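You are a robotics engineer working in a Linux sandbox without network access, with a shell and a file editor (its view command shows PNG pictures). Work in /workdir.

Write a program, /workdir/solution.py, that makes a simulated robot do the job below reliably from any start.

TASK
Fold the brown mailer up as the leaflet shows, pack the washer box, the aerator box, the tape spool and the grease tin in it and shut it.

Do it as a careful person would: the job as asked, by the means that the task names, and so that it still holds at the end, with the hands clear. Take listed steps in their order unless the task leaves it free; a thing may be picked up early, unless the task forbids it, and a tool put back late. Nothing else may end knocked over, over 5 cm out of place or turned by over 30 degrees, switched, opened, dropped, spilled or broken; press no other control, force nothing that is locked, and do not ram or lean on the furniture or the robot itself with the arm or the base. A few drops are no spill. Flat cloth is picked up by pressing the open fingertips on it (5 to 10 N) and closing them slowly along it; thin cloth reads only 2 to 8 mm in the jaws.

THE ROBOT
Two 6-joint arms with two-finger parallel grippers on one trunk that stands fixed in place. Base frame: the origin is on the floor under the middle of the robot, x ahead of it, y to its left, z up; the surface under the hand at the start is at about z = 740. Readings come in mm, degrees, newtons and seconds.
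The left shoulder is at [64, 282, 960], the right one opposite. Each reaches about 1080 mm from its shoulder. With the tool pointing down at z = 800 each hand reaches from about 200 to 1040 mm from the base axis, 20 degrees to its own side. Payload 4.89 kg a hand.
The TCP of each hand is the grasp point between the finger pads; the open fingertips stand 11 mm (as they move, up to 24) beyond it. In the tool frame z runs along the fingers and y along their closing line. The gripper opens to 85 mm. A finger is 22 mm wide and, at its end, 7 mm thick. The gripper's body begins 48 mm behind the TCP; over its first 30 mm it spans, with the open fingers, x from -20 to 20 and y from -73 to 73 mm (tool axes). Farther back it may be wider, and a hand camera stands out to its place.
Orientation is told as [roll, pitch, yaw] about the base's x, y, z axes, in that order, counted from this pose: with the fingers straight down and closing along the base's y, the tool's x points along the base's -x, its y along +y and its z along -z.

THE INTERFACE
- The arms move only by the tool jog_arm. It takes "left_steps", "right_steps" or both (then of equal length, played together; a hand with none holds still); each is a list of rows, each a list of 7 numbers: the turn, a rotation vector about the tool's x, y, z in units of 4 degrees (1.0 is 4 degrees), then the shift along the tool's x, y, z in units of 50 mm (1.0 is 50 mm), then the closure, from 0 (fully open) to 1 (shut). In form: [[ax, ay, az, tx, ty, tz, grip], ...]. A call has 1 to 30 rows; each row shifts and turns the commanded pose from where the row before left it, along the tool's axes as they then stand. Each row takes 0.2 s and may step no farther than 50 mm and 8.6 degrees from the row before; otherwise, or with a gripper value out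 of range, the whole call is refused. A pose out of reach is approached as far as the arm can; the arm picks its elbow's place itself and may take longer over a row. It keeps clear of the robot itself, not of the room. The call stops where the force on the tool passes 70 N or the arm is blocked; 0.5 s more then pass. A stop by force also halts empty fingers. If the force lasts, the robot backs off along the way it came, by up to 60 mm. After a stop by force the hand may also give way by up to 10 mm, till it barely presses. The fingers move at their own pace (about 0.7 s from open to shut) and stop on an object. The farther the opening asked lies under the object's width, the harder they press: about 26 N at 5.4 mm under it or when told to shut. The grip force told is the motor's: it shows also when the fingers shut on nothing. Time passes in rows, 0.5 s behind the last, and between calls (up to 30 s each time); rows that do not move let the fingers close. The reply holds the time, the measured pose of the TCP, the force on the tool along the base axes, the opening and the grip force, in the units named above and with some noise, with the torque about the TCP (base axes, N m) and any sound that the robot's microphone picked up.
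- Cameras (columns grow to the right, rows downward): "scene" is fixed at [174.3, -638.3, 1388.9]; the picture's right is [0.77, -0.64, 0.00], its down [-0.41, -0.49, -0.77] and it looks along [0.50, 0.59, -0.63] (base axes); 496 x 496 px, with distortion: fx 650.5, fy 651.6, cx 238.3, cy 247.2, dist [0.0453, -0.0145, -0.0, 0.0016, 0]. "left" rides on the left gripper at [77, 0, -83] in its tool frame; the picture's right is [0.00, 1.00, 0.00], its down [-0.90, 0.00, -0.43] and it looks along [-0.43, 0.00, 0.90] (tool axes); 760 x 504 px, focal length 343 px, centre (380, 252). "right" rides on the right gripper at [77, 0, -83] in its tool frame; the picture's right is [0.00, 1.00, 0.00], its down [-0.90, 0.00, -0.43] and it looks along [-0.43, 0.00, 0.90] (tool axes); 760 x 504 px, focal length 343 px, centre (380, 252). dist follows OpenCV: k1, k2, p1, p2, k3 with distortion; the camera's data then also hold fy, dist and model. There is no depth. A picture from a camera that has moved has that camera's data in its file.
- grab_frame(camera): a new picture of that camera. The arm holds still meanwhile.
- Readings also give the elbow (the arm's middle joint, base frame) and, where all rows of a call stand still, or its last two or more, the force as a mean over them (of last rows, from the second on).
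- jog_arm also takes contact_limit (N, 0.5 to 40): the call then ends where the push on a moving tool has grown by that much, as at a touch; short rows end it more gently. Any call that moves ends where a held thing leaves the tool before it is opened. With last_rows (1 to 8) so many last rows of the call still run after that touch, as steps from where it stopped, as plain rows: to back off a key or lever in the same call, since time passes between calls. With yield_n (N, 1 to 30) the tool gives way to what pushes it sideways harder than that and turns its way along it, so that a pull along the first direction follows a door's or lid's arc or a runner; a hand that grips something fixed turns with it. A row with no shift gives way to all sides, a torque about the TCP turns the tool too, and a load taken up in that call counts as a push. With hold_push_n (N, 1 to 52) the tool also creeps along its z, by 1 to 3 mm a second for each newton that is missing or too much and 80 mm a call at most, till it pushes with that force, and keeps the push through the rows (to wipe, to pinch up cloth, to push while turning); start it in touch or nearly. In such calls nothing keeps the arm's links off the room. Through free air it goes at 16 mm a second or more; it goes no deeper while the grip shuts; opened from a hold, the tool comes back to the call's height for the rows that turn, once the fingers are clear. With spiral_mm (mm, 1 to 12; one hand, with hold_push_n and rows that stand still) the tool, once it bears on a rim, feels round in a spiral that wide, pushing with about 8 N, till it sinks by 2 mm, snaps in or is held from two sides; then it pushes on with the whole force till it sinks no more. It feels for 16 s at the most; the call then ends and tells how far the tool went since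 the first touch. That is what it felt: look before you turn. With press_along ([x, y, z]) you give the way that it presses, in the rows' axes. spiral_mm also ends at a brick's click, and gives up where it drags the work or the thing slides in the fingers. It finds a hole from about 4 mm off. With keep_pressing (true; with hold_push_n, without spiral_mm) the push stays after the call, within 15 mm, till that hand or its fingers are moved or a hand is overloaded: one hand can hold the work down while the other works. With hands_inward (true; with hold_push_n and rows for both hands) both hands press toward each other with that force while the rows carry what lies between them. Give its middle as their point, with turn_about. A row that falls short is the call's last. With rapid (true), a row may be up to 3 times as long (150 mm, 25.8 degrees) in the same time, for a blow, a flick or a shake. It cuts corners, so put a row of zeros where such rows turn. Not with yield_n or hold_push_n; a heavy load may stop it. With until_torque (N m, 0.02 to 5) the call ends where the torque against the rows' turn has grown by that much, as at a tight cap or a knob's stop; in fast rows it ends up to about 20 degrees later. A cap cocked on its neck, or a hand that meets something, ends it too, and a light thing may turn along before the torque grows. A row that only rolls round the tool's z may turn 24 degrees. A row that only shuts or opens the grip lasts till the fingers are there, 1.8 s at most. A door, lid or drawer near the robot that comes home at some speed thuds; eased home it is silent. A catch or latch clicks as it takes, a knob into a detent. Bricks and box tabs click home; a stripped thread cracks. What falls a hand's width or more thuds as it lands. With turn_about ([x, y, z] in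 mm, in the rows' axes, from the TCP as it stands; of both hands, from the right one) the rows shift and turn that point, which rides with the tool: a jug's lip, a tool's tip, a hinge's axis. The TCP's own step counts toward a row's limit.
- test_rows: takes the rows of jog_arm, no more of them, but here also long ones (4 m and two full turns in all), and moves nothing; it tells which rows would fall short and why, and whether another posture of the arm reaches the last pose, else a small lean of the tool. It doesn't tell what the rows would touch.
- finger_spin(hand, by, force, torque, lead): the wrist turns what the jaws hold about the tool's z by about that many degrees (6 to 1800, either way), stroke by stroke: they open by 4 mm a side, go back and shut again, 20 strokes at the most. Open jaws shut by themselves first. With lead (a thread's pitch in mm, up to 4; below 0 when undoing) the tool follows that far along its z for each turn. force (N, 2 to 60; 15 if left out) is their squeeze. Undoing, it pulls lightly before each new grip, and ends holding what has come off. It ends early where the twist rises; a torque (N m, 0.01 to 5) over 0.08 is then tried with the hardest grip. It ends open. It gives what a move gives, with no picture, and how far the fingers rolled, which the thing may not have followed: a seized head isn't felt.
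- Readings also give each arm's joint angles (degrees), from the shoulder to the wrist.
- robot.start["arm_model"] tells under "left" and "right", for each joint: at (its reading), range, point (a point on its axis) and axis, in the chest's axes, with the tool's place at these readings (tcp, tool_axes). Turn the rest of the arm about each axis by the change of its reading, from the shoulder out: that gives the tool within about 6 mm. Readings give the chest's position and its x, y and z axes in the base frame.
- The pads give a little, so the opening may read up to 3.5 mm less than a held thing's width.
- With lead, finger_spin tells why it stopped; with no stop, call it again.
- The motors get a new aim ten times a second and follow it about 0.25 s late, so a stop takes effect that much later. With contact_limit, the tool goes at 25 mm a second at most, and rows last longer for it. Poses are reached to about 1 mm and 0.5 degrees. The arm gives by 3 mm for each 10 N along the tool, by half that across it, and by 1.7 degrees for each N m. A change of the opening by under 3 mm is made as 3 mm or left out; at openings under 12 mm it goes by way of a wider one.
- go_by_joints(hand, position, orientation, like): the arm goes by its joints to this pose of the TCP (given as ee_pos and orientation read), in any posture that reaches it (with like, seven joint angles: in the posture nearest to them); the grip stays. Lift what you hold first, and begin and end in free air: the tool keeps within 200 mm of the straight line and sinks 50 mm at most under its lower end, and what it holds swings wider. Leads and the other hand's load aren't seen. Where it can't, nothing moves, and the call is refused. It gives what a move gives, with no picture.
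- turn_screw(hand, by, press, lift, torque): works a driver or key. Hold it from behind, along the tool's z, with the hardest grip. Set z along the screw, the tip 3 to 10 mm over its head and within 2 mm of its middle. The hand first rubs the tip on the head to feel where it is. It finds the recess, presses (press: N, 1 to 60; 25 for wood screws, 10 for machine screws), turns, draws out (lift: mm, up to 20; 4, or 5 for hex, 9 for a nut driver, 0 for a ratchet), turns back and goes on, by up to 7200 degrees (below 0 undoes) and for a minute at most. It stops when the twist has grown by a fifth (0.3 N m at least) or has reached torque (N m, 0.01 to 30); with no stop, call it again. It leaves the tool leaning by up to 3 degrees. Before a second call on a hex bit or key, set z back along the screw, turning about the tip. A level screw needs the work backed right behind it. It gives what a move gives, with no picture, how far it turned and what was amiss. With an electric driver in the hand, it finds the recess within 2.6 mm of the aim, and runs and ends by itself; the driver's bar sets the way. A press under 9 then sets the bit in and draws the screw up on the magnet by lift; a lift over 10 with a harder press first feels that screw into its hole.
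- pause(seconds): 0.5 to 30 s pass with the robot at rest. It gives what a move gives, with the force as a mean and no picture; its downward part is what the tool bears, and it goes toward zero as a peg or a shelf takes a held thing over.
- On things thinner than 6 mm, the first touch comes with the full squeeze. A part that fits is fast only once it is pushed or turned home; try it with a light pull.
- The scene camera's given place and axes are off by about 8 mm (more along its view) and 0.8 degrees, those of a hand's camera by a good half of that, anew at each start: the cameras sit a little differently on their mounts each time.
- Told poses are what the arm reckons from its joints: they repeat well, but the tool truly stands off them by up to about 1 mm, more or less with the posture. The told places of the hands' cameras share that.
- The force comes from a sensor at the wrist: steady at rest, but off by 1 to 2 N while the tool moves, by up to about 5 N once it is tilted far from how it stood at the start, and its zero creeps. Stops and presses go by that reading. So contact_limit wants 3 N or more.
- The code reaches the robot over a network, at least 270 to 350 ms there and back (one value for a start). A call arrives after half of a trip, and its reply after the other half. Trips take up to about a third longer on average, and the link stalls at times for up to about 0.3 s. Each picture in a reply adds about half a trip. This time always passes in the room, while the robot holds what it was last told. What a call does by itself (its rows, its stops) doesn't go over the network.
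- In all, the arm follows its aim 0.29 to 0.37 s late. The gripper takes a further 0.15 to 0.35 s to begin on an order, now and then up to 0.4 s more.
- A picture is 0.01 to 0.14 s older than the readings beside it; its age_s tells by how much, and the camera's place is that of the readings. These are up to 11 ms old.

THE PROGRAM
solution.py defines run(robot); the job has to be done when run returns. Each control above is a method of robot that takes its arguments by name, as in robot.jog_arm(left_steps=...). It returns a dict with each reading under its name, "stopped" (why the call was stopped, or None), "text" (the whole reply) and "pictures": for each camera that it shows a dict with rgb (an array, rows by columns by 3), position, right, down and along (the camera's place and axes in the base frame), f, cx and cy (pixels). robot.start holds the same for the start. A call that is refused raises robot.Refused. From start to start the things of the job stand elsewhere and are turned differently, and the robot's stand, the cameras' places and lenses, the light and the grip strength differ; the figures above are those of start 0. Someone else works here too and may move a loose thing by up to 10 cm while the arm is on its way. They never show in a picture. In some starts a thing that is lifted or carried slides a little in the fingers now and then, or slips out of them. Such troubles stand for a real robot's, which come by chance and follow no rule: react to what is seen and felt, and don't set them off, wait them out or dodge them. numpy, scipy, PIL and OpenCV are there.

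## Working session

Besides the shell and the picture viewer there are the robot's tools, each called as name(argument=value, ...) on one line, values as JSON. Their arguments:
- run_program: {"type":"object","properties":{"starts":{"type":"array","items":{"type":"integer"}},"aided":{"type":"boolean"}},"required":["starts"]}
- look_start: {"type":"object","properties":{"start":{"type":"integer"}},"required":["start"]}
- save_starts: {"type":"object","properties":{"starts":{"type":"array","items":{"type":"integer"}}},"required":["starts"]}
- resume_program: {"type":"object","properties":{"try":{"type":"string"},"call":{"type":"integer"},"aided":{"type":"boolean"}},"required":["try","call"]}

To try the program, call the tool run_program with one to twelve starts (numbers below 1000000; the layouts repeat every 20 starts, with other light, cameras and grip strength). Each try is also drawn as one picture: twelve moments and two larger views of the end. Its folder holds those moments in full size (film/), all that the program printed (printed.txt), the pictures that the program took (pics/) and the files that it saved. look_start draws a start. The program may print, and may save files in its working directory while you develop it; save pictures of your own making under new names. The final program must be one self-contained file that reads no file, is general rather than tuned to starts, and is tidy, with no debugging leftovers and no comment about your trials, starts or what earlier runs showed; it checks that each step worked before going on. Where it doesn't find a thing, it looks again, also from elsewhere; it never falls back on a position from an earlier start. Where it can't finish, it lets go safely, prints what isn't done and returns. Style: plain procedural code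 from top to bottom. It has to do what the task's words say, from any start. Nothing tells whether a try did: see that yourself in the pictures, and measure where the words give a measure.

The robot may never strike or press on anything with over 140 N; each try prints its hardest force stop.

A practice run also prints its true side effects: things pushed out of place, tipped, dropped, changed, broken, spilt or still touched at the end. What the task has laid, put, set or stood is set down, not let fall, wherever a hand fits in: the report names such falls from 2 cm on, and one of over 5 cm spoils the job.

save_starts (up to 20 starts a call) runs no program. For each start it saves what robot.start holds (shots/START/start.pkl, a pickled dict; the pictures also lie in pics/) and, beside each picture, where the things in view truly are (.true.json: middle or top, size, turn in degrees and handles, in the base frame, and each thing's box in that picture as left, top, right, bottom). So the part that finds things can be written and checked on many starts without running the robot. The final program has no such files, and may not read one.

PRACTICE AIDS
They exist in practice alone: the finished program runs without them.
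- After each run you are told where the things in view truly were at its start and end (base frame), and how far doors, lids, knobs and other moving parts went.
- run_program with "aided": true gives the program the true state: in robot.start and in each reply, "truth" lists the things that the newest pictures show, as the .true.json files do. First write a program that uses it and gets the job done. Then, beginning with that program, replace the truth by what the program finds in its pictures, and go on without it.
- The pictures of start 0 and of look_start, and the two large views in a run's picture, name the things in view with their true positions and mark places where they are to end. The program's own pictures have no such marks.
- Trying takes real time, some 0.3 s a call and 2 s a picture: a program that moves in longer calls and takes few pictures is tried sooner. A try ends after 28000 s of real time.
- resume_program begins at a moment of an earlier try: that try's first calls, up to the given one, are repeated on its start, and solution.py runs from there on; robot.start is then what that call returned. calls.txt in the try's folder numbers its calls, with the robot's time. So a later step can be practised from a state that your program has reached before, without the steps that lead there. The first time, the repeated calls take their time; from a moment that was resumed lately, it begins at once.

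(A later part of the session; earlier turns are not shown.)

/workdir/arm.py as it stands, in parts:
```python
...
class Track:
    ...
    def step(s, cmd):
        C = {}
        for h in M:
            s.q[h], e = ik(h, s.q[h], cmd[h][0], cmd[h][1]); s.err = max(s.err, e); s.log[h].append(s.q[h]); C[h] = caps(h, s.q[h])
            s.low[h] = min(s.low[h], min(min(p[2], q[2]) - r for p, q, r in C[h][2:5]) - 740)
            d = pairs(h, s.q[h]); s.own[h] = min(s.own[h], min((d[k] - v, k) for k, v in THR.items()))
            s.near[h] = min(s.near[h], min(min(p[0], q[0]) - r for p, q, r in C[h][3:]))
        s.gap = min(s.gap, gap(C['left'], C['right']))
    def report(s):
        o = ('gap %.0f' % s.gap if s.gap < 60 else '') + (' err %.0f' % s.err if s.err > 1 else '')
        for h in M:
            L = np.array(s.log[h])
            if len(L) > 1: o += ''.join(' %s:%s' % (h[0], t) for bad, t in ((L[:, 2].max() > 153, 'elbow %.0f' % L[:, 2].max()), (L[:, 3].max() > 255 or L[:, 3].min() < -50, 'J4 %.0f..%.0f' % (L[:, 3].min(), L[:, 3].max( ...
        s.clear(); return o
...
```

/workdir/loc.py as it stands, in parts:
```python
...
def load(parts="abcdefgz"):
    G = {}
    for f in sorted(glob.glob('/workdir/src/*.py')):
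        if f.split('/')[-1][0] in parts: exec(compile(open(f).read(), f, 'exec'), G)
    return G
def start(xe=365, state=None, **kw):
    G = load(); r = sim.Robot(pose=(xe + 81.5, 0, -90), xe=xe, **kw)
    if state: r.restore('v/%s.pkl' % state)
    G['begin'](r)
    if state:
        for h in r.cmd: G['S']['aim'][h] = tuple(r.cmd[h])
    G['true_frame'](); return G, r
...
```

run_program(starts=[14,26,22,27], aided=true)

```text
start 14: the program ran to its end; ended at 170 s after 92 calls; force stops 0; side effects: none; picture: runs/028_start14/film.png
truly, at the start (base frame, mm): brown mailer middle [521.0, 36.0, 741.0], turned -84.0 degrees; washer box middle [528.0, 307.0, 749.0], turned -152.0 degrees; brown mailer inside top [525.0, 37.0, 743.0], turned -84.0 degrees; aerator box middle [674.0, -140.0, 749.0], turned -18.0 degrees; tape spool middle [753.0, 242.0, 748.0], turned -133.0 degrees; grease tin middle [483.0, -329.0, 748.0], turned -41.0 degrees; brown mailer right inner wall middle [541.0, -152.0, 741.0], turned to 0.0 degrees (shut 90.0, open 0.0); brown mailer right wall top middle [537.0, -118.0, 741.0], turned to 0.0 degrees (shut 90.0, open 0.0); brown mailer right outer wall middle [534.0, -83.0, 741.0], turned to -0.0 degrees (shut 90.0, open 0.0); brown mailer right front ear middle [446.0, -82.0, 741.0], turned to -0.0 degrees (shut 90.0, open 0.0); brown mailer right back ear middle [619.0, -64.0, 741.0], turned to 0.0 degrees (shut 90.0, open 0.0); brown mailer right lid wing middle [705.0, -45.0, 741.0], turned to 0.0 degrees (shut 90.0, open 0.0); brown mailer front wall middle [433.0, 27.0, 741.0], turned to 0.0 degrees (shut 90.0, open 0.0); brown mailer left lid wing middle [683.0, 155.0, 741.0], turned to 0.0 degrees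 (shut 90.0, open 0.0); brown mailer left inner wall middle [500.0, 224.0, 741.0], turned to 0.0 degrees (shut 90.0, open 0.0); brown mailer back wall middle [608.0, 46.0, 741.0], turned to -0.0 degrees (shut 90.0, open 0.0)
truly, at the end (base frame, mm): brown mailer middle [464.0, 1.0, 742.0], turned -90.0 degrees; washer box middle [594.0, 410.0, 749.0], turned -90.0 degrees; brown mailer inside top [468.0, 1.0, 743.0], turned -90.0 degrees; aerator box middle [701.0, -411.0, 749.0], turned -90.0 degrees; tape spool middle [699.0, 409.0, 748.0], turned -132.0 degrees; grease tin middle [595.0, -411.0, 748.0], turned -41.0 degrees; brown mailer right wall top middle [465.0, -154.0, 742.0], turned to 0.0 degrees (shut 90.0, open 0.0); brown mailer right outer wall middle [465.0, -119.0, 742.0], turned to -0.0 degrees (shut 90.0, open 0.0); brown mailer left wall top middle [463.0, 156.0, 742.0], turned to 0.0 degrees (shut 90.0, open 0.0); brown mailer left outer wall middle [463.0, 121.0, 742.0], turned to -0.0 degrees (shut 90.0, open 0.0); brown mailer right inner wall middle [465.0, -188.0, 742.0], turned to 0.0 degrees (shut 90.0, open 0.0); brown mailer left inner wall middle [463.0, 190.0, 742.0], turned to 0.0 degrees (shut 90.0, open 0.0); brown mailer right back ear middle [551.0, -109.0, 742.0], turned to 0.0 degrees (shut 90.0, open 0.0); brown mailer left back ear middle [550.0, 111.0, 742.0], turned to 0.0 degrees (shut 90.0, open 0.0); brown mailer right front ear middle [378.0, -110.0, 742.0], turned to 0.0 degrees (shut 90.0, open 0.0); brown mailer left front ear middle [377.0, 110.0, 742.0], turned to 0.0 degrees (shut 90.0, open 0.0)
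truly, parts that move: brown mailer right inner wall turns from 90 (shut) to 0 (open) degrees: 0 at the start, 0 to 0 on the way, 0 at the end; brown mailer right wall top turns from 90 (shut) to 0 (open) degrees: 0 at the start, 0 to 0 on the way, 0 at the end; brown mailer right outer wall turns from 90 (shut) to 0 (open) degrees: -0 at the start, -0 to -0 on the way, -0 at the end; brown mailer right front ear turns from 90 (shut) to 0 (open) degrees: -0 at the start, -0 to -0 on the way, 0 at the end; brown mailer right back ear turns from 90 (shut) to 0 (open) degrees: 0 at the start, 0 to 0 on the way, 0 at the end; brown mailer right lid wing turns from 90 (shut) to 0 (open) degrees: 0 at the start, 0 to 0 on the way, 0 at the end; brown mailer front wall turns from 90 (shut) to 0 (open) degrees: 0 at the start, 0 to 0 on the way, -0 at the end; brown mailer left lid wing turns from 90 (shut) to 0 (open) degrees: 0 at the start, 0 to 0 on the way, 0 at the end
 44.0 calibrated 0.98 [[1.3, 2.8, 2.1, 0.1, 0.8, 0.4], [-1.0, 5.6, 7.2, -0.1, -0.4, -0.2]]  (520 36 276) err -1 -0 0.0
 44.0 edge 380.5  | -36 521 y6.0 t0
 44.0 saw 0.5 wash (529 307 26) err 1 -0 -1.8
 44.0 saw 0.3 aera (674 -141 -18) err -0 -1 0.0
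 44.0 saw 0.3 tape (753 240 2) err -0 -2 -0.0
 44.0 saw 0.3 grea (483 -329 6) err 0 0 0.0
 48.5 saw 0.2 grea (484 -329 -6) err 1 0 0.0
 57.3 gripped 42.0  | -36 521 y6.0 t0
 66.4 set aside  | -36 521 y6.0 t0
 66.4 saw 0.2 grea (595 -411 -4) err -0 0 0.0
 71.1 saw 0.2 wash (528 306 27) err -0 -1 -0.8
 79.8 gripped 58.0  | -36 521 y6.0 t0
 89.6 set aside  | -36 521 y6.0 t0
 89.6 saw 0.3 wash (595 408 89) err 1 -2 -0.7
 93.3 saw 0.3 tape (753 240 5) err 0 -2 -0.0
101.2 gripped 49.9  | -36 521 y6.0 t0
110.6 set aside  | -36 521 y6.0 t0
110.6 saw 0.3 tape (700 408 5) err 1 -1 -0.0
114.7 saw 0.2 aera (674 -140 162) err 0 0 -0.3
122.7 gripped 49.9  | -36 521 y6.0 t0
133.0 set aside  | -36 521 y6.0 t0
133.0 saw 0.3 aera (701 -411 90) err 0 0 -0.5
137.1 blank 0.94  (520 36 276) err -1 -0 0.0
137.1 saw 0.4 wash (595 410 90) err 1 0 0.2
137.1 saw 0.3 aera (700 -413 89) err -1 -2 -0.6
137.1 saw 0.5 tape (701 409 -5) err 2 0 -0.0
137.1 saw 0.4 grea (593 -413 5) err -2 -2 0.0
141.2 hover 0.55  (521 35 -84) err 0 -1 0.1
147.5 slid     lF[-1 2 3]e1 rF[2 -2 3]e1  | 490 0 y-88.0 t0
153.2 blank 0.95  (490 -0 272) err 0 -0 -0.3
153.2 saw 0.3 wash (596 410 90) err 2 0 0.1
153.2 saw 0.4 aera (700 -413 90) err -1 -2 -0.3
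153.2 saw 0.5 tape (701 410 -2) err 2 1 -0.0
153.2 saw 0.4 grea (594 -413 6) err -1 -2 0.0
157.4 hover 0.53  (490 -0 -88) err -0 -0 -0.3
163.2 slid     lF[2 1 3]e1 rF[2 -0 3]e1  | 464 1 y-90.0 t0
168.5 blank 0.95  (464 0 270) err -0 -1 0.1
168.5 saw 0.4 wash (595 410 91) err 1 0 0.8
168.5 saw 0.5 tape (701 410 -0) err 2 1 -0.0
168.5 saw 0.4 grea (594 -412 -6) err -1 -1 0.0
168.5 placed    | -1 0 y-0.1 t0

start 26: the program ran to its end; ended at 234 s after 129 calls; force stops 3, the hardest at 70 N; side effects: none; picture: runs/028_start26/film.png
truly, at the start (base frame, mm): brown mailer middle [542.0, 30.0, 741.0], turned 125.0 degrees; washer box middle [525.0, 336.0, 749.0], turned 104.0 degrees; brown mailer inside top [539.0, 27.0, 743.0], turned 125.0 degrees; aerator box middle [424.0, -352.0, 749.0], turned -123.0 degrees; tape spool middle [399.0, 278.0, 748.0], turned -19.0 degrees; grease tin middle [591.0, -259.0, 748.0], turned -134.0 degrees; brown mailer left inner wall middle [650.0, -126.0, 741.0], turned to 0.0 degrees (shut 90.0, open 0.0); brown mailer left wall top middle [630.0, -98.0, 741.0], turned to 0.0 degrees (shut 90.0, open 0.0); brown mailer left outer wall middle [610.0, -69.0, 741.0], turned to -0.0 degrees (shut 90.0, open 0.0); brown mailer left back ear middle [534.0, -110.0, 741.0], turned to 0.0 degrees (shut 90.0, open 0.0); brown mailer right front ear middle [550.0, 169.0, 741.0], turned to -0.0 degrees (shut 90.0, open 0.0); brown mailer right inner wall middle [434.0, 185.0, 741.0], turned to 0.0 degrees (shut 90.0, open 0.0); brown mailer right wall top middle [454.0, 157.0, 741.0], turned to 0.0 degrees (shut 90.0, open 0.0); brown mailer right outer wall middle [474.0, 128.0, 741.0], turned to -0.0 degrees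 (shut 90.0, open 0.0); brown mailer left lid wing middle [456.0, -152.0, 741.0], turned to 0.0 degrees (shut 90.0, open 0.0); brown mailer left front ear middle [676.0, -11.0, 741.0], turned to -0.0 degrees (shut 90.0, open 0.0)
truly, at the end (base frame, mm): brown mailer middle [414.0, -1.0, 742.0], turned -90.0 degrees; washer box middle [594.0, 410.0, 749.0], turned 90.0 degrees; brown mailer inside top [418.0, -1.0, 743.0], turned -90.0 degrees; aerator box middle [595.0, -410.0, 749.0], turned -90.0 degrees; tape spool middle [490.0, 410.0, 748.0], turned -19.0 degrees; grease tin middle [700.0, -411.0, 748.0], turned -134.0 degrees; brown mailer left wall top middle [414.0, 154.0, 742.0], turned to 0.1 degrees (shut 90.0, open 0.0); brown mailer left outer wall middle [414.0, 119.0, 742.0], turned to 0.0 degrees (shut 90.0, open 0.0); brown mailer right wall top middle [413.0, -156.0, 742.0], turned to 0.0 degrees (shut 90.0, open 0.0); brown mailer right outer wall middle [413.0, -121.0, 742.0], turned to -0.0 degrees (shut 90.0, open 0.0); brown mailer left inner wall middle [414.0, 188.0, 742.0], turned to 0.0 degrees (shut 90.0, open 0.0); brown mailer right inner wall middle [413.0, -190.0, 742.0], turned to 0.0 degrees (shut 90.0, open 0.0); brown mailer right back ear middle [500.0, -111.0, 742.0], turned to 0.0 degrees (shut 90.0, open 0.0); brown mailer left back ear middle [501.0, 109.0, 742.0], turned to 0.1 degrees (shut 90.0, open 0.0); brown mailer left front ear middle [327.0, 110.0, 742.0], turned to 0.0 degrees (shut 90.0, open 0.0); brown mailer right front ear middle [326.0, -110.0, 742.0], turned to 0.0 degrees (shut 90.0, open 0.0)
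truly, parts that move: brown mailer left inner wall turns from 90 (shut) to 0 (open) degrees: 0 at the start, 0 to 0 on the way, 0 at the end; brown mailer left wall top turns from 90 (shut) to 0 (open) degrees: 0 at the start, 0 to 0.1 on the way, 0.1 at the end; brown mailer left outer wall turns from 90 (shut) to 0 (open) degrees: -0 at the start, -0 to -0 on the way, 0 at the end; brown mailer left back ear turns from 90 (shut) to 0 (open) degrees: 0 at the start, 0 to 0.1 on the way, 0.1 at the end; brown mailer right front ear turns from 90 (shut) to 0 (open) degrees: -0 at the start, -0 to -0 on the way, 0 at the end; brown mailer right inner wall turns from 90 (shut) to 0 (open) degrees: 0 at the start, 0 to 0 on the way, 0 at the end; brown mailer right wall top turns from 90 (shut) to 0 (open) degrees: 0 at the start, 0 to 0 on the way, 0 at the end; brown mailer right outer wall turns from 90 (shut) to 0 (open) degrees: -0 at the start, -0 to -0 on the way, -0 at the end
3.7 saw 0.3 aera (596 -412 89) err 1 -2 -0.7
173.7 saw 0.5 tape (489 411 1) err -1 1 0.0
173.7 saw 0.4 grea (701 -411 -7) err 1 -0 -0.0
177.8 hover 0.61  (456 23 -121) err -0 -1 -0.2
183.8 MOVE ENDED stopped in row 8 (right hand): the force on the tool passed its limit at 70 N (the readings are from after the stop); the commanded pose is now the measured one []
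183.8 slid     lF[-5 1 10]e0 rF[-0 0 4]e0  | 445 -2 y-111.0 t0 STOP stopped in row 8 (right hand): the force on the tool passed its limit at 70 N (the readings are from after the stop); the commanded pose is now the me NOTE stops so far: 2, the hardest at 70 N NOTE stopped in row 8 (right hand): the force on the tool passed its limit at 70 N (the readings are from after the stop); the commanded pose is now the me
187.8 blank 0.94  (446 -1 248) err -0 -0 0.5
187.8 saw 0.4 aera (596 -411 89) err 1 -1 -1.3
187.8 saw 0.4 tape (490 412 6) err -0 2 0.0
187.8 saw 0.5 grea (701 -412 -2) err 1 -1 -0.0
192.0 hover 0.62  (446 -2 -112) err 0 -1 0.3
197.8 MOVE ENDED stopped in row 8 (right hand): the force on the tool passed its limit at 70 N (the readings are from after the stop); the commanded pose is now the measured one []
197.8 slid      | 443 -2 y-97.0 t0 STOP stopped in row 8 (right hand): the force on the tool passed its limit at 70 N (the readings are from after the stop); the commanded pose is now the me NOTE stops so far: 3, the hardest at 70 N NOTE stopped in row 8 (right hand): the force on the tool passed its limit at 70 N (the readings are from after the stop); the commanded pose is now the me
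201.8 blank 0.94  (443 -3 263) err -1 -1 -0.1
201.8 saw 0.3 aera (596 -411 89) err 1 -1 -1.0
201.8 saw 0.4 tape (489 411 6) err -1 1 0.0
201.8 saw 0.3 grea (701 -411 -8) err 1 -0 -0.0
206.3 hover 0.61  (444 -3 -97) err -0 -1 -0.3
212.1 slid     lF[4 2 6]e3 rF[-0 -2 4]e1  | 440 0 y-92.0 t0 NOTE stops so far: 3, the hardest at 70 N
217.5 blank 0.93  (439 -0 268) err -1 -0 -0.1
217.5 saw 0.4 aera (597 -411 89) err 2 -1 -0.7
217.5 saw 0.4 tape (490 411 6) err -0 1 0.0
217.5 saw 0.5 grea (702 -411 -14) err 2 -0 -0.0
221.8 hover 0.63  (440 -0 -92) err -0 -0 -0.2
227.7 slid     lF[2 1 3]e1 rF[3 0 4]e1  | 414 -1 y-90.0 t0 NOTE stops so far: 3, the hardest at 70 N
233.1 blank 0.94  (413 -1 270) err -1 -0 -0.2
233.1 saw 0.5 aera (596 -411 89) err 1 -1 -1.2
233.1 saw 0.5 tape (490 411 7) err -0 1 0.0
233.1 saw 0.8 grea (701 -412 -2) err 1 -1 -0.0
233.1 placed    | -0 1 y0.2 t0 NOTE stops so far: 3, the hardest at 70 N

start 22: the program ran to its end; ended at 177 s after 96 calls; force stops 0; side effects: none; picture: runs/028_start22/film.png
truly, at the start (base frame, mm): brown mailer middle [721.0, 132.0, 741.0], turned -14.0 degrees; washer box middle [584.0, 259.0, 749.0], turned 75.0 degrees; brown mailer inside top [722.0, 136.0, 743.0], turned -14.0 degrees; aerator box middle [617.0, -89.0, 749.0], turned -120.0 degrees; tape spool middle [929.0, 355.0, 748.0], turned 174.0 degrees; grease tin middle [664.0, -362.0, 748.0], turned -175.0 degrees; brown mailer left lid wing middle [665.0, 325.0, 741.0], turned to 0.0 degrees (shut 90.0, open 0.0); brown mailer left back ear middle [635.0, 242.0, 741.0], turned to 0.0 degrees (shut 90.0, open 0.0); brown mailer tuck flap middle [783.0, 381.0, 741.0], turned to -0.0 degrees (shut 90.0, open 0.0); brown mailer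 lid middle [763.0, 301.0, 741.0], turned to -0.0 degrees (shut 90.0, open 0.0); brown mailer back wall middle [742.0, 217.0, 741.0], turned to -0.0 degrees (shut 90.0, open 0.0); brown mailer left wall top middle [570.0, 169.0, 741.0], turned to -0.0 degrees (shut 90.0, open 0.0); brown mailer left inner wall middle [537.0, 177.0, 741.0], turned to -0.0 degrees (shut 90.0, open 0.0); brown mailer left outer wall middle [604.0, 161.0, 741.0], turned to -0.0 degrees (shut 90.0, open 0.0); brown mailer right lid wing middle [860.0, 277.0, 741.0], turned to 0.0 degrees (shut 90.0, open 0.0); brown mailer right back ear middle [848.0, 189.0, 741.0], turned to 0.0 degrees (shut 90.0, open 0.0)
truly, at the end (base frame, mm): brown mailer middle [614.0, 2.0, 742.0], turned -90.0 degrees; washer box middle [680.0, 442.0, 749.0], turned 90.0 degrees; brown mailer inside top [618.0, 2.0, 743.0], turned -90.0 degrees; aerator box middle [711.0, -410.0, 749.0], turned -90.0 degrees; tape spool middle [605.0, 441.0, 748.0], turned 174.0 degrees; grease tin middle [605.0, -410.0, 748.0], turned -174.0 degrees; brown mailer left wall top middle [614.0, 157.0, 742.0], turned to 0.1 degrees (shut 90.0, open 0.0); brown mailer left outer wall middle [614.0, 122.0, 741.0], turned to -0.0 degrees (shut 90.0, open 0.0); brown mailer right wall top middle [614.0, -153.0, 742.0], turned to 0.0 degrees (shut 90.0, open 0.0); brown mailer right outer wall middle [614.0, -118.0, 741.0], turned to -0.0 degrees (shut 90.0, open 0.0); brown mailer left inner wall middle [614.0, 191.0, 742.0], turned to 0.0 degrees (shut 90.0, open 0.0); brown mailer right inner wall middle [614.0, -187.0, 742.0], turned to 0.0 degrees (shut 90.0, open 0.0); brown mailer left back ear middle [700.0, 112.0, 742.0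], turned to 0.0 degrees (shut 90.0, open 0.0); brown mailer right back ear middle [700.0, -108.0, 742.0], turned to 0.1 degrees (shut 90.0, open 0.0); brown mailer left front ear middle [527.0, 112.0, 742.0], turned to 0.0 degrees (shut 90.0, open 0.0); brown mailer right front ear middle [527.0, -108.0, 742.0], turned to 0.0 degrees (shut 90.0, open 0.0)
truly, parts that move: brown mailer left lid wing turns from 90 (shut) to 0 (open) degrees: 0 at the start, 0 to 0 on the way, 0 at the end; brown mailer left back ear turns from 90 (shut) to 0 (open) degrees: 0 at the start, 0 to 0.1 on the way, 0 at the end; brown mailer tuck flap turns from 90 (shut) to 0 (open) degrees: -0 at the start, -0 to -0 on the way, -0 at the end; brown mailer lid turns from 90 (shut) to 0 (open) degrees: -0 at the start, -0 to -0 on the way, -0 at the end; brown mailer back wall turns from 90 (shut) to 0 (open) degrees: -0 at the start, -0 to -0 on the way, 0 at the end; brown mailer left wall top turns from 90 (shut) to 0 (open) degrees: -0 at the start, -0 to 0.1 on the way, 0.1 at the end; brown mailer left inner wall turns from 90 (shut) to 0 (open) degrees: -0 at the start, -0 to -0 on the way, 0 at the end; brown mailer left outer wall turns from 90 (shut) to 0 (open) degrees: -0 at the start, -0 to -0 on the way, -0 at the end
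 43.2 calibrated 0.95 [[-1.2, -0.5, -0.7, -0.0, 0.5, 0.0], [-0.1, 0.4, 0.9, 0.2, 0.5, 0.4]]  (720 131 346) err -1 -1 0.2
 43.2 edge 529.4  | -132 721 y76.0 t0
 43.2 saw 0.4 wash (583 259 74) err -1 0 -0.7
 43.2 saw 0.2 aera (616 -88 60) err -1 1 0.1
 43.2 saw 0.3 tape (929 356 -3) err -0 1 0.0
 43.2 saw 0.3 grea (664 -362 -7) err 0 0 -0.0
 48.1 saw 0.2 grea (664 -363 5) err -0 -1 0.0
 56.1 gripped 41.6  | -132 721 y76.0 t0
 64.6 set aside  | -132 721 y76.0 t0
 64.6 saw 0.2 grea (604 -411 5) err -1 -1 -0.0
 68.2 MOVE ENDED None ['left hand out of reach, approached as far as the arm can: row 11 (row 11: joint 3 at its end (1 is at the shoulder); short by 6.0 mm and 0.0 degrees)']
 69.6 MOVE ENDED None ['left hand out of reach, approached as far as the arm can: row 2 (row 2: joint 3 at its end (1 is at the shoulder); short by 4.0 mm and 0.0 degrees)']
 70.9 MOVE ENDED None ['left hand out of reach, approached as far as the arm can: row 2 (row 2: joint 3 at its end (1 is at the shoulder); short by 3.0 mm and 0.0 degrees)']
 73.7 saw 0.2 tape (929 355 -6) err -0 -0 0.0
 82.1 gripped 49.7  | -132 721 y76.0 t0
 92.3 set aside  | -132 721 y76.0 t0
 92.3 saw 0.3 tape (605 441 7) err 0 0 0.0
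 95.5 saw 0.4 wash (584 259 75) err -0 -0 0.4
103.5 gripped 58.0  | -132 721 y76.0 t0
112.7 set aside  | -132 721 y76.0 t0
112.7 saw 0.5 wash (680 441 90) err -0 -1 0.3
116.5 saw 0.3 aera (617 -89 60) err -0 -0 0.3
124.2 gripped 50.1  | -132 721 y76.0 t0
134.4 set aside  | -132 721 y76.0 t0
134.4 saw 0.3 aera (711 -411 90) err -0 -1 -0.3
138.5 blank 0.95  (719 132 346) err -2 -0 0.2
138.5 saw 0.5 wash (678 443 91) err -2 1 0.8
138.5 saw 0.3 tape (603 442 -0) err -2 1 0.0
143.7 hover 0.57  (720 132 -14) err -1 0 0.1
156.5 slid     lF[-5 3 10]e3 rF[0 -1 3]e1  | 641 2 y-87.0 t0
161.7 blank 0.94  (640 2 273) err -1 -0 -0.3
161.7 saw 0.6 wash (678 444 92) err -2 2 1.6
161.7 saw 0.3 aera (711 -411 88) err 0 -1 -1.6
161.7 saw 0.3 tape (603 443 -4) err -2 2 0.0
161.7 saw 0.3 grea (605 -411 3) err -0 -1 -0.0
165.6 hover 0.60  (641 1 -87) err -0 -1 -0.4
171.2 slid     lF[4 0 6]e3 rF[2 -0 4]e2  | 614 2 y-90.0 t0
176.4 blank 0.94  (613 2 270) err -1 0 0.1
176.4 saw 0.4 aera (712 -411 89) err 1 -1 -1.2
176.4 saw 0.4 tape (603 443 1) err -2 2 0.0
176.4 saw 0.3 grea (605 -411 7) err -0 -1 0.0
176.4 placed   lF[0 0 -1]e4  | 0 1 y-0.1 t0

start 27: the program ran to its end; ended at 152 s after 79 calls; force stops 0; side effects: none; picture: runs/028_start27/film.png
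truly, at the start (base frame, mm): brown mailer middle [738.0, 195.0, 741.0], turned 45.0 degrees; washer box middle [648.0, 547.0, 749.0], turned 127.0 degrees; brown mailer inside top [735.0, 198.0, 743.0], turned 45.0 degrees; aerator box middle [798.0, -259.0, 749.0], turned 28.0 degrees; tape spool middle [878.0, 454.0, 748.0], turned 77.0 degrees; grease tin middle [690.0, -76.0, 748.0], turned -41.0 degrees; brown mailer tuck flap middle [555.0, 376.0, 741.0], turned to -0.0 degrees (shut 90.0, open 0.0); brown mailer lid middle [614.0, 318.0, 741.0], turned to -0.0 degrees (shut 90.0, open 0.0); brown mailer left lid wing middle [543.0, 247.0, 741.0], turned to 0.0 degrees (shut 90.0, open 0.0); brown mailer right lid wing middle [684.0, 390.0, 741.0], turned to 0.0 degrees (shut 90.0, open 0.0); brown mailer back wall middle [675.0, 257.0, 741.0], turned to -0.0 degrees (shut 90.0, open 0.0); brown mailer left back ear middle [599.0, 178.0, 741.0], turned to 0.0 degrees (shut 90.0, open 0.0); brown mailer right back ear middle [753.0, 335.0, 741.0], turned to 0.0 degrees (shut 90.0, open 0.0); brown mailer left outer wall middle [653.0, 110.0, 741.0], turned to -0.0 degrees (shut 90.0, open 0.0); brown mailer left wall top middle [629.0, 85.0, 741.0], turned to 0.0 degrees (shut 90.0, open 0.0); brown mailer left inner wall middle [605.0, 61.0, 741.0], turned to 0.0 degrees (shut 90.0, open 0.0)
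truly, at the end (base frame, mm): brown mailer middle [566.0, 1.0, 742.0], turned -90.0 degrees; washer box middle [648.0, 547.0, 749.0], turned 127.0 degrees; brown mailer inside top [570.0, 1.0, 743.0], turned -90.0 degrees; aerator box middle [601.0, -411.0, 749.0], turned 90.0 degrees; tape spool middle [878.0, 454.0, 748.0], turned 77.0 degrees; grease tin middle [705.0, -411.0, 748.0], turned -40.0 degrees; brown mailer left wall top middle [566.0, 156.0, 742.0], turned to 0.0 degrees (shut 90.0, open 0.0); brown mailer left outer wall middle [566.0, 121.0, 742.0], turned to -0.0 degrees (shut 90.0, open 0.0); brown mailer right wall top middle [565.0, -154.0, 742.0], turned to 0.1 degrees (shut 90.0, open 0.0); brown mailer right outer wall middle [565.0, -119.0, 742.0], turned to 0.0 degrees (shut 90.0, open 0.0); brown mailer left inner wall middle [567.0, 190.0, 742.0], turned to 0.0 degrees (shut 90.0, open 0.0); brown mailer right inner wall middle [565.0, -188.0, 742.0], turned to 0.0 degrees (shut 90.0, open 0.0); brown mailer left back ear middle [653.0, 111.0, 742.0], turned to 0.0 degrees (shut 90.0, open 0.0); brown mailer right back ear middle [652.0, -109.0, 742.0], turned to 0.1 degrees (shut 90.0, open 0.0); brown mailer left front ear middle [480.0, 112.0, 742.0], turned to 0.0 degrees (shut 90.0, open 0.0); brown mailer right front ear middle [479.0, -108.0, 742.0], turned to 0.0 degrees (shut 90.0, open 0.0)
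truly, parts that move: brown mailer tuck flap turns from 90 (shut) to 0 (open) degrees: -0 at the start, -0 to -0 on the way, 0 at the end; brown mailer lid turns from 90 (shut) to 0 (open) degrees: -0 at the start, -0 to -0 on the way, 0 at the end; brown mailer left lid wing turns from 90 (shut) to 0 (open) degrees: 0 at the start, 0 to 0.1 on the way, 0.1 at the end; brown mailer right lid wing turns from 90 (shut) to 0 (open) degrees: 0 at the start, 0 to 0 on the way, 0 at the end; brown mailer back wall turns from 90 (shut) to 0 (open) degrees: -0 at the start, -0 to -0 on the way, -0 at the end; brown mailer left back ear turns from 90 (shut) to 0 (open) degrees: 0 at the start, 0 to 0 on the way, 0 at the end; brown mailer right back ear turns from 90 (shut) to 0 (open) degrees: 0 at the start, 0 to 0.1 on the way, 0.1 at the end; brown mailer left outer wall turns from 90 (shut) to 0 (open) degrees: -0 at the start, -0 to -0 on the way, -0 at the end
 44.3 calibrated 0.97 [[2.9, 0.8, 4.5, 0.2, -0.4, -0.7], [3.3, -2.6, -0.0, 0.1, 0.7, -0.3]]  (738 196 45) err 0 1 0.4
 44.3 edge 481.7  | -195 738 y135.0 t0
 44.3 saw 0.3 wash (648 549 128) err 0 2 0.6
 44.3 saw 0.6 aera (800 -259 30) err 2 0 1.7
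 44.3 saw 0.4 tape (879 456 -2) err 1 2 -0.0
 44.3 saw 0.4 grea (691 -76 6) err 1 0 0.0
 50.5 saw 0.3 aera (799 -259 28) err 1 -0 0.4
 58.3 gripped 50.1  | -195 738 y135.0 t0
 68.0 set aside  | -195 738 y135.0 t0
 68.0 saw 0.2 aera (602 -410 90) err 1 1 -0.3
 71.8 saw 0.3 grea (691 -75 -2) err 1 1 0.0
 79.8 gripped 42.0  | -195 738 y135.0 t0
 90.1 set aside  | -195 738 y135.0 t0
 90.1 saw 0.4 grea (706 -410 -4) err 1 1 0.0
 94.1 blank 0.98  (738 196 45) err 0 1 0.3
 94.1 saw 0.4 wash (648 549 127) err 0 2 0.3
 94.1 saw 0.4 grea (706 -412 -6) err 1 -1 0.0
 98.5 hover 0.86  (738 196 45) err -0 1 0.2
110.1 slid     lF[1 3 6]e2 rF[0 -2 3]e1  | 660 -82 y-2.0 t0
116.0 blank 0.96  (660 -82 358) err 0 -0 -0.4
116.0 saw 0.4 aera (601 -411 89) err 0 -0 -0.9
116.0 saw 0.6 tape (880 457 -2) err 2 3 -0.0
116.0 saw 0.4 grea (707 -411 6) err 2 0 0.0
121.5 hover 0.60  (660 -82 -2) err -0 0 -0.1
130.9 slid     lF[-3 4 9]e2 rF[1 -1 3]e1  | 591 0 y-88.0 t0
136.2 blank 0.95  (591 1 272) err 0 1 0.0
136.2 saw 0.4 aera (601 -412 89) err 0 -1 -1.0
136.2 saw 0.7 tape (880 456 4) err 2 2 -0.0
136.2 saw 0.4 grea (707 -411 -6) err 2 -0 0.0
140.2 hover 0.60  (591 1 -88) err 0 1 0.2
145.8 slid     lF[3 -0 7]e3 rF[3 0 3]e0  | 566 1 y-90.0 t0
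151.0 blank 0.96  (566 2 270) err -0 1 -0.3
151.0 saw 0.4 aera (601 -412 89) err 0 -1 -1.5
151.0 saw 0.9 tape (879 457 -1) err 1 3 -0.0
151.0 saw 0.4 grea (707 -411 5) err 2 -0 0.0
151.0 placed    | 1 0 y0.3 t0
```

```bash
cd /workdir && grep -n "slid\|free\|tilted" runs/022_start14/printed.txt | head -8; cat > kin.py <<'E'
import sys, numpy as np, loc, arm, pickle
from scipy.spatial.transform import Rotation as Rot
class Fake:
    def __init__(s):
        s.start=pickle.load(open('/workdir/shots/0/start.pkl','rb')); s.T=arm.Track(); s.t=0
        s.cmd={h:[np.array(s.start[h+'_ee_pos'],float),Rot.from_euler('xyz',s.start[h+'_orientation'],degrees=True).as_matrix()*[-1,1,-1],85] for h in ('left','right')}
    def reply(s):
        r=dict(stopped=None,text='heard: click',time=s.t)
        for h,(p,R,w) in s.cmd.items(): r.update({h+'_ee_pos':p,h+'_orientation':Rot.from_matrix(R*[-1,1,-1]).as_euler('xyz',degrees=True),h+'_opening':max(w,2.9),h+'_ft_force':[0,0,0]})
        return r
    def jog_arm(s,left_steps=None,right_steps=None,**k):
        st={h:v for h,v in (('left',left_steps),('right',right_steps)) if v}
        for i in range(len(next(iter(st.values())))):
            for h,v in st.items():
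                p,R,w=s.cmd[h]; r=np.array(v[i]); assert np.linalg.norm(r[3:6])<=1.0001 and np.linalg.norm(r[:3])*4<=8.6,(h,r)
                s.cmd[h]=[p+R@r[3:6]*50,R@Rot.from_rotvec(r[:3]*4,degrees=True).as_matrix(),85*(1-r[6])]
            s.T.step(s.cmd); s.t+=.2
        s.t+=1.1; return s.reply()
    def pause(s,seconds): s.t+=seconds; return s.reply()
def setup():
    G=loc.load('abcdefg'); r=Fake(); G['begin'](r); G['HOLD']=8; G['BW_TOP']=158
    def mark(tag,**k):
        o=r.T.report()
        if o: print('   ',sys._getframe(1).f_code.co_name,tag,o)
    G['mark']=mark; return G,r
if __name__=='__main__':
  for xe,x in ((330,500),(430,520),(530,600)):
    print('xe',xe); G,r=setup(); G['look_with_both'].__globals__['look']=lambda h:None
    G['look_with_both'](xe+100,0,140,280); G['mark']('look')
    G['set_frame'](xe+69,0,-90)
    G['raise_back_wall'](); G['raise_front_wall']()
    c=G['carry_box']; G['carry_box']=lambda s,_:c(s,x)
    G['fold_sides'](); G['leave_front_wall'](-1,90); G['move'](-1,work=[G['CLEAR']]); G['shut_box'](); print(r.t)
E
python3 kin.py
```

```text
2: 12.6 slid     lF[1 2 2]e1 rF[2 1 3]e1  | 448 4 y-90.0 t0
4: 18.1 tilted   rF[2 1 1]e1 FW=-3 | -0 -1 y0.0 t9
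12: 49.8 free     lF[2 -2 22]e7 rF[2 0 -0]e1 BW=84 LBE=-4 | -0 -10 y-2.0 t0
xe 330
    raise_front_wall ready  r:own 19 w3-beam
    take_front_wall astride gap 58
    take_front_wall pinched gap 58
    leave_front_wall left gap 58
    take_front_wall astride gap 58
    take_front_wall pinched gap 58
    leave_front_wall left gap 58
    take_front_wall astride gap 58
    take_front_wall pinched gap 58
    leave_front_wall left gap 58
    fold_wing free  r:step 30
    fold_wing free  l:step 25
    shut_box rim  l:low 32
    unsteady_box left  l:low 32
    shut_lid ready  l:low 32
    shut_lid 30  l:low 32
    shut_lid 42  l:low 32
    shut_lid 58  l:low 32
    shut_lid 66  l:low 32
    shut_lid 67  l:low 32
    shut_lid home  l:low 39
385.3999999999939
xe 430
    take_front_wall astride gap 58
    take_front_wall pinched gap 58
    leave_front_wall left gap 58
    take_front_wall astride gap 58
    take_front_wall pinched gap 58
    leave_front_wall left gap 58
    take_front_wall astride gap 58
    take_front_wall pinched gap 58
    leave_front_wall left gap 58
    fold_wing free  r:step 29
    fold_wing free  l:step 24
    shut_box rim  l:low 32
    unsteady_box left  l:low 32
    shut_lid ready  l:low 32
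    shut_lid 30  l:low 32
    shut_lid 42  l:low 32
    shut_lid 58  l:low 32
    shut_lid 66  l:low 32
    shut_lid 67  l:low 32
    shut_lid home  l:low 39
384.19999999999385
xe 530
    raise_back_wall tilted  err 11
    raise_back_wall over  r:low -17
    raise_back_wall free  r:step 24 r:low -6
    raise_front_wall ready  r:low -217
    raise_front_wall under  r:low -215
    raise_front_wall over  r:low -211
    raise_front_wall free  r:low -180
    take_front_wall astride  r:low 8
    carry_box carried  r:low 8
    fold_ear ready  r:low -115
    fold_ear over  r:low -210
    fold_ear free  r:low -209
    fold_ear ready  r:low -186
    fold_ear over  r:low -181
    fold_ear free  r:low -170
    take_front_wall astride gap 58 r:low -151
    take_front_wall pinched gap 58
    leave_front_wall left gap 58 r:low -151
    fold_ear ready  r:low -154
    fold_ear over  r:low -154
    fold_ear free  r:low -154
    fold_ear ready  r:low -154
    fold_ear over  r:low -154
    fold_ear free  r:low -154
    raise_side_wall lifted  r:low -151
    raise_side_wall under  r:low -43
    raise_side_wall down  r:low -154
    raise_side_wall up  r:low -154
    let_side_wall_go free  r:low -154
    take_front_wall astride gap 58 r:low -151
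    take_front_wall pinched gap 58
    leave_front_wall left gap 58 r:low -151
    raise_side_wall lifted  r:low -183
    raise_side_wall under  r:low -191
    raise_side_wall down  r:low -191
    raise_side_wall up  r:low -185
    let_side_wall_go free  r:low -167
    nudge_back_wall nudged  r:low 17
    nudge_back_wall free  r:low 27
    roll_side_wall up  r:low -167
    roll_side_wall 60  r:low -177
    roll_side_wall 20  r:low -166
    roll_side_wall 0  r:low -100
    roll_side_wall down  r:low -92
    roll_side_wall closing  r:low -93
    roll_side_wall deep  r:low -107
    roll_side_wall 18  r:low -108
    roll_side_wall free  r:low -82
    press_side_wall pressed 57.0  r:low -71
    take_front_wall astride gap 58 r:low -123
    take_front_wall pinched gap 58
    leave_front_wall left gap 58 r:low -122
    roll_side_wall up  r:low -125
    roll_side_wall 60  r:low -125
    roll_side_wall 20  r:low -125
    roll_side_wall 0  r:low -125
    roll_side_wall down  r:low -125
    roll_side_wall closing  r:low -125
    roll_side_wall deep  r:low -125
    roll_side_wall 18  r:low -125
    roll_side_wall free  r:low -125
    press_side_wall pressed 57.0  r:low -125
    leave_front_wall left  r:low -125
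    steady_box steady 2.9  r:low 9
    fold_wing ready  r:low -29
    fold_wing over  r:low -212
    fold_wing free  r:step 23 r:low -212
    unsteady_box left  r:low -16
    steady_box steady 2.9  r:low -102
    swivel_box swivelled  r:low -104
    crease_tuck astride  r:low -104
    crease_tuck over  r:low -104
    crease_tuck back  r:low -104
    crease_tuck free  r:low -104
    fold_wing ready  r:low -104
    fold_wing over  r:low -104
    fold_wing free  l:step 23 r:low -104
    shut_box rim  l:low 32 r:low -104
    unsteady_box left  l:low 32 r:low -101
    shut_lid ready  l:low 32 r:low -9
    shut_lid 30  l:low 32
    shut_lid 42  l:low 32 r:low -24
    shut_lid 58  l:low 32 r:low -76
    shut_lid 66  l:low 32 r:low -114
    shut_lid 67  l:low 32 r:low -101
    shut_lid home  l:low 39 r:low -62
    shut_lid free  r:low -59
383.99999999999386/workdir/src/a_motion.py:141: UserWarning: Gimbal lock detected. Setting third angle to zero since it is not possible to uniquely determine all angles.
  reply = S['reply'] = S['robot'].jog_arm(**steps, **options)
/workdir/src/a_motion.py:168: UserWarning: Gimbal lock detected. Setting third angle to zero since it is not possible to uniquely determine all angles.
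  S['reply'] = S['robot'].jog_arm(**{hand + '_steps': [[0.0] * 6 + [1 - width / 85]]})
/workdir/src/a_motion.py:173: UserWarning: Gimbal lock detected. Setting third angle to zero since it is not possible to uniquely determine all angles.
  S['reply'] = S['robot'].pause(seconds=seconds)
/workdir/src/a_motion.py:141: UserWarning: Gimbal lock detected. Setting third angle to zero since it is not possible to uniquely determine all angles.
  reply = S['reply'] = S['robot'].jog_arm(**steps, **options)
/workdir/src/a_motion.py:168: UserWarning: Gimbal lock detected. Setting third angle to zero since it is not possible to uniquely determine all angles.
  S['reply'] = S['robot'].jog_arm(**{hand + '_steps': [[0.0] * 6 + [1 - width / 85]]})
/workdir/src/a_motion.py:173: UserWarning: Gimbal lock detected. Setting third angle to zero since it is not possible to uniquely determine all angles.
  S['reply'] = S['robot'].pause(seconds=seconds)
/workdir/src/a_motion.py:141: UserWarning: Gimbal lock detected. Setting third angle to zero since it is not possible to uniquely determine all angles.
  reply = S['reply'] = S['robot'].jog_arm(**steps, **options)
/workdir/src/a_motion.py:168: UserWarning: Gimbal lock detected. Setting third angle to zero since it is not possible to uniquely determine all angles.
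  S['reply'] = S['robot'].jog_arm(**{hand + '_steps': [[0.0] * 6 + [1 - width / 85]]})
/workdir/src/a_motion.py:173: UserWarning: Gimbal lock detected. Setting third angle to zero since it is not possible to uniquely determine all angles.
  S['reply'] = S['robot'].pause(seconds=seconds)
```

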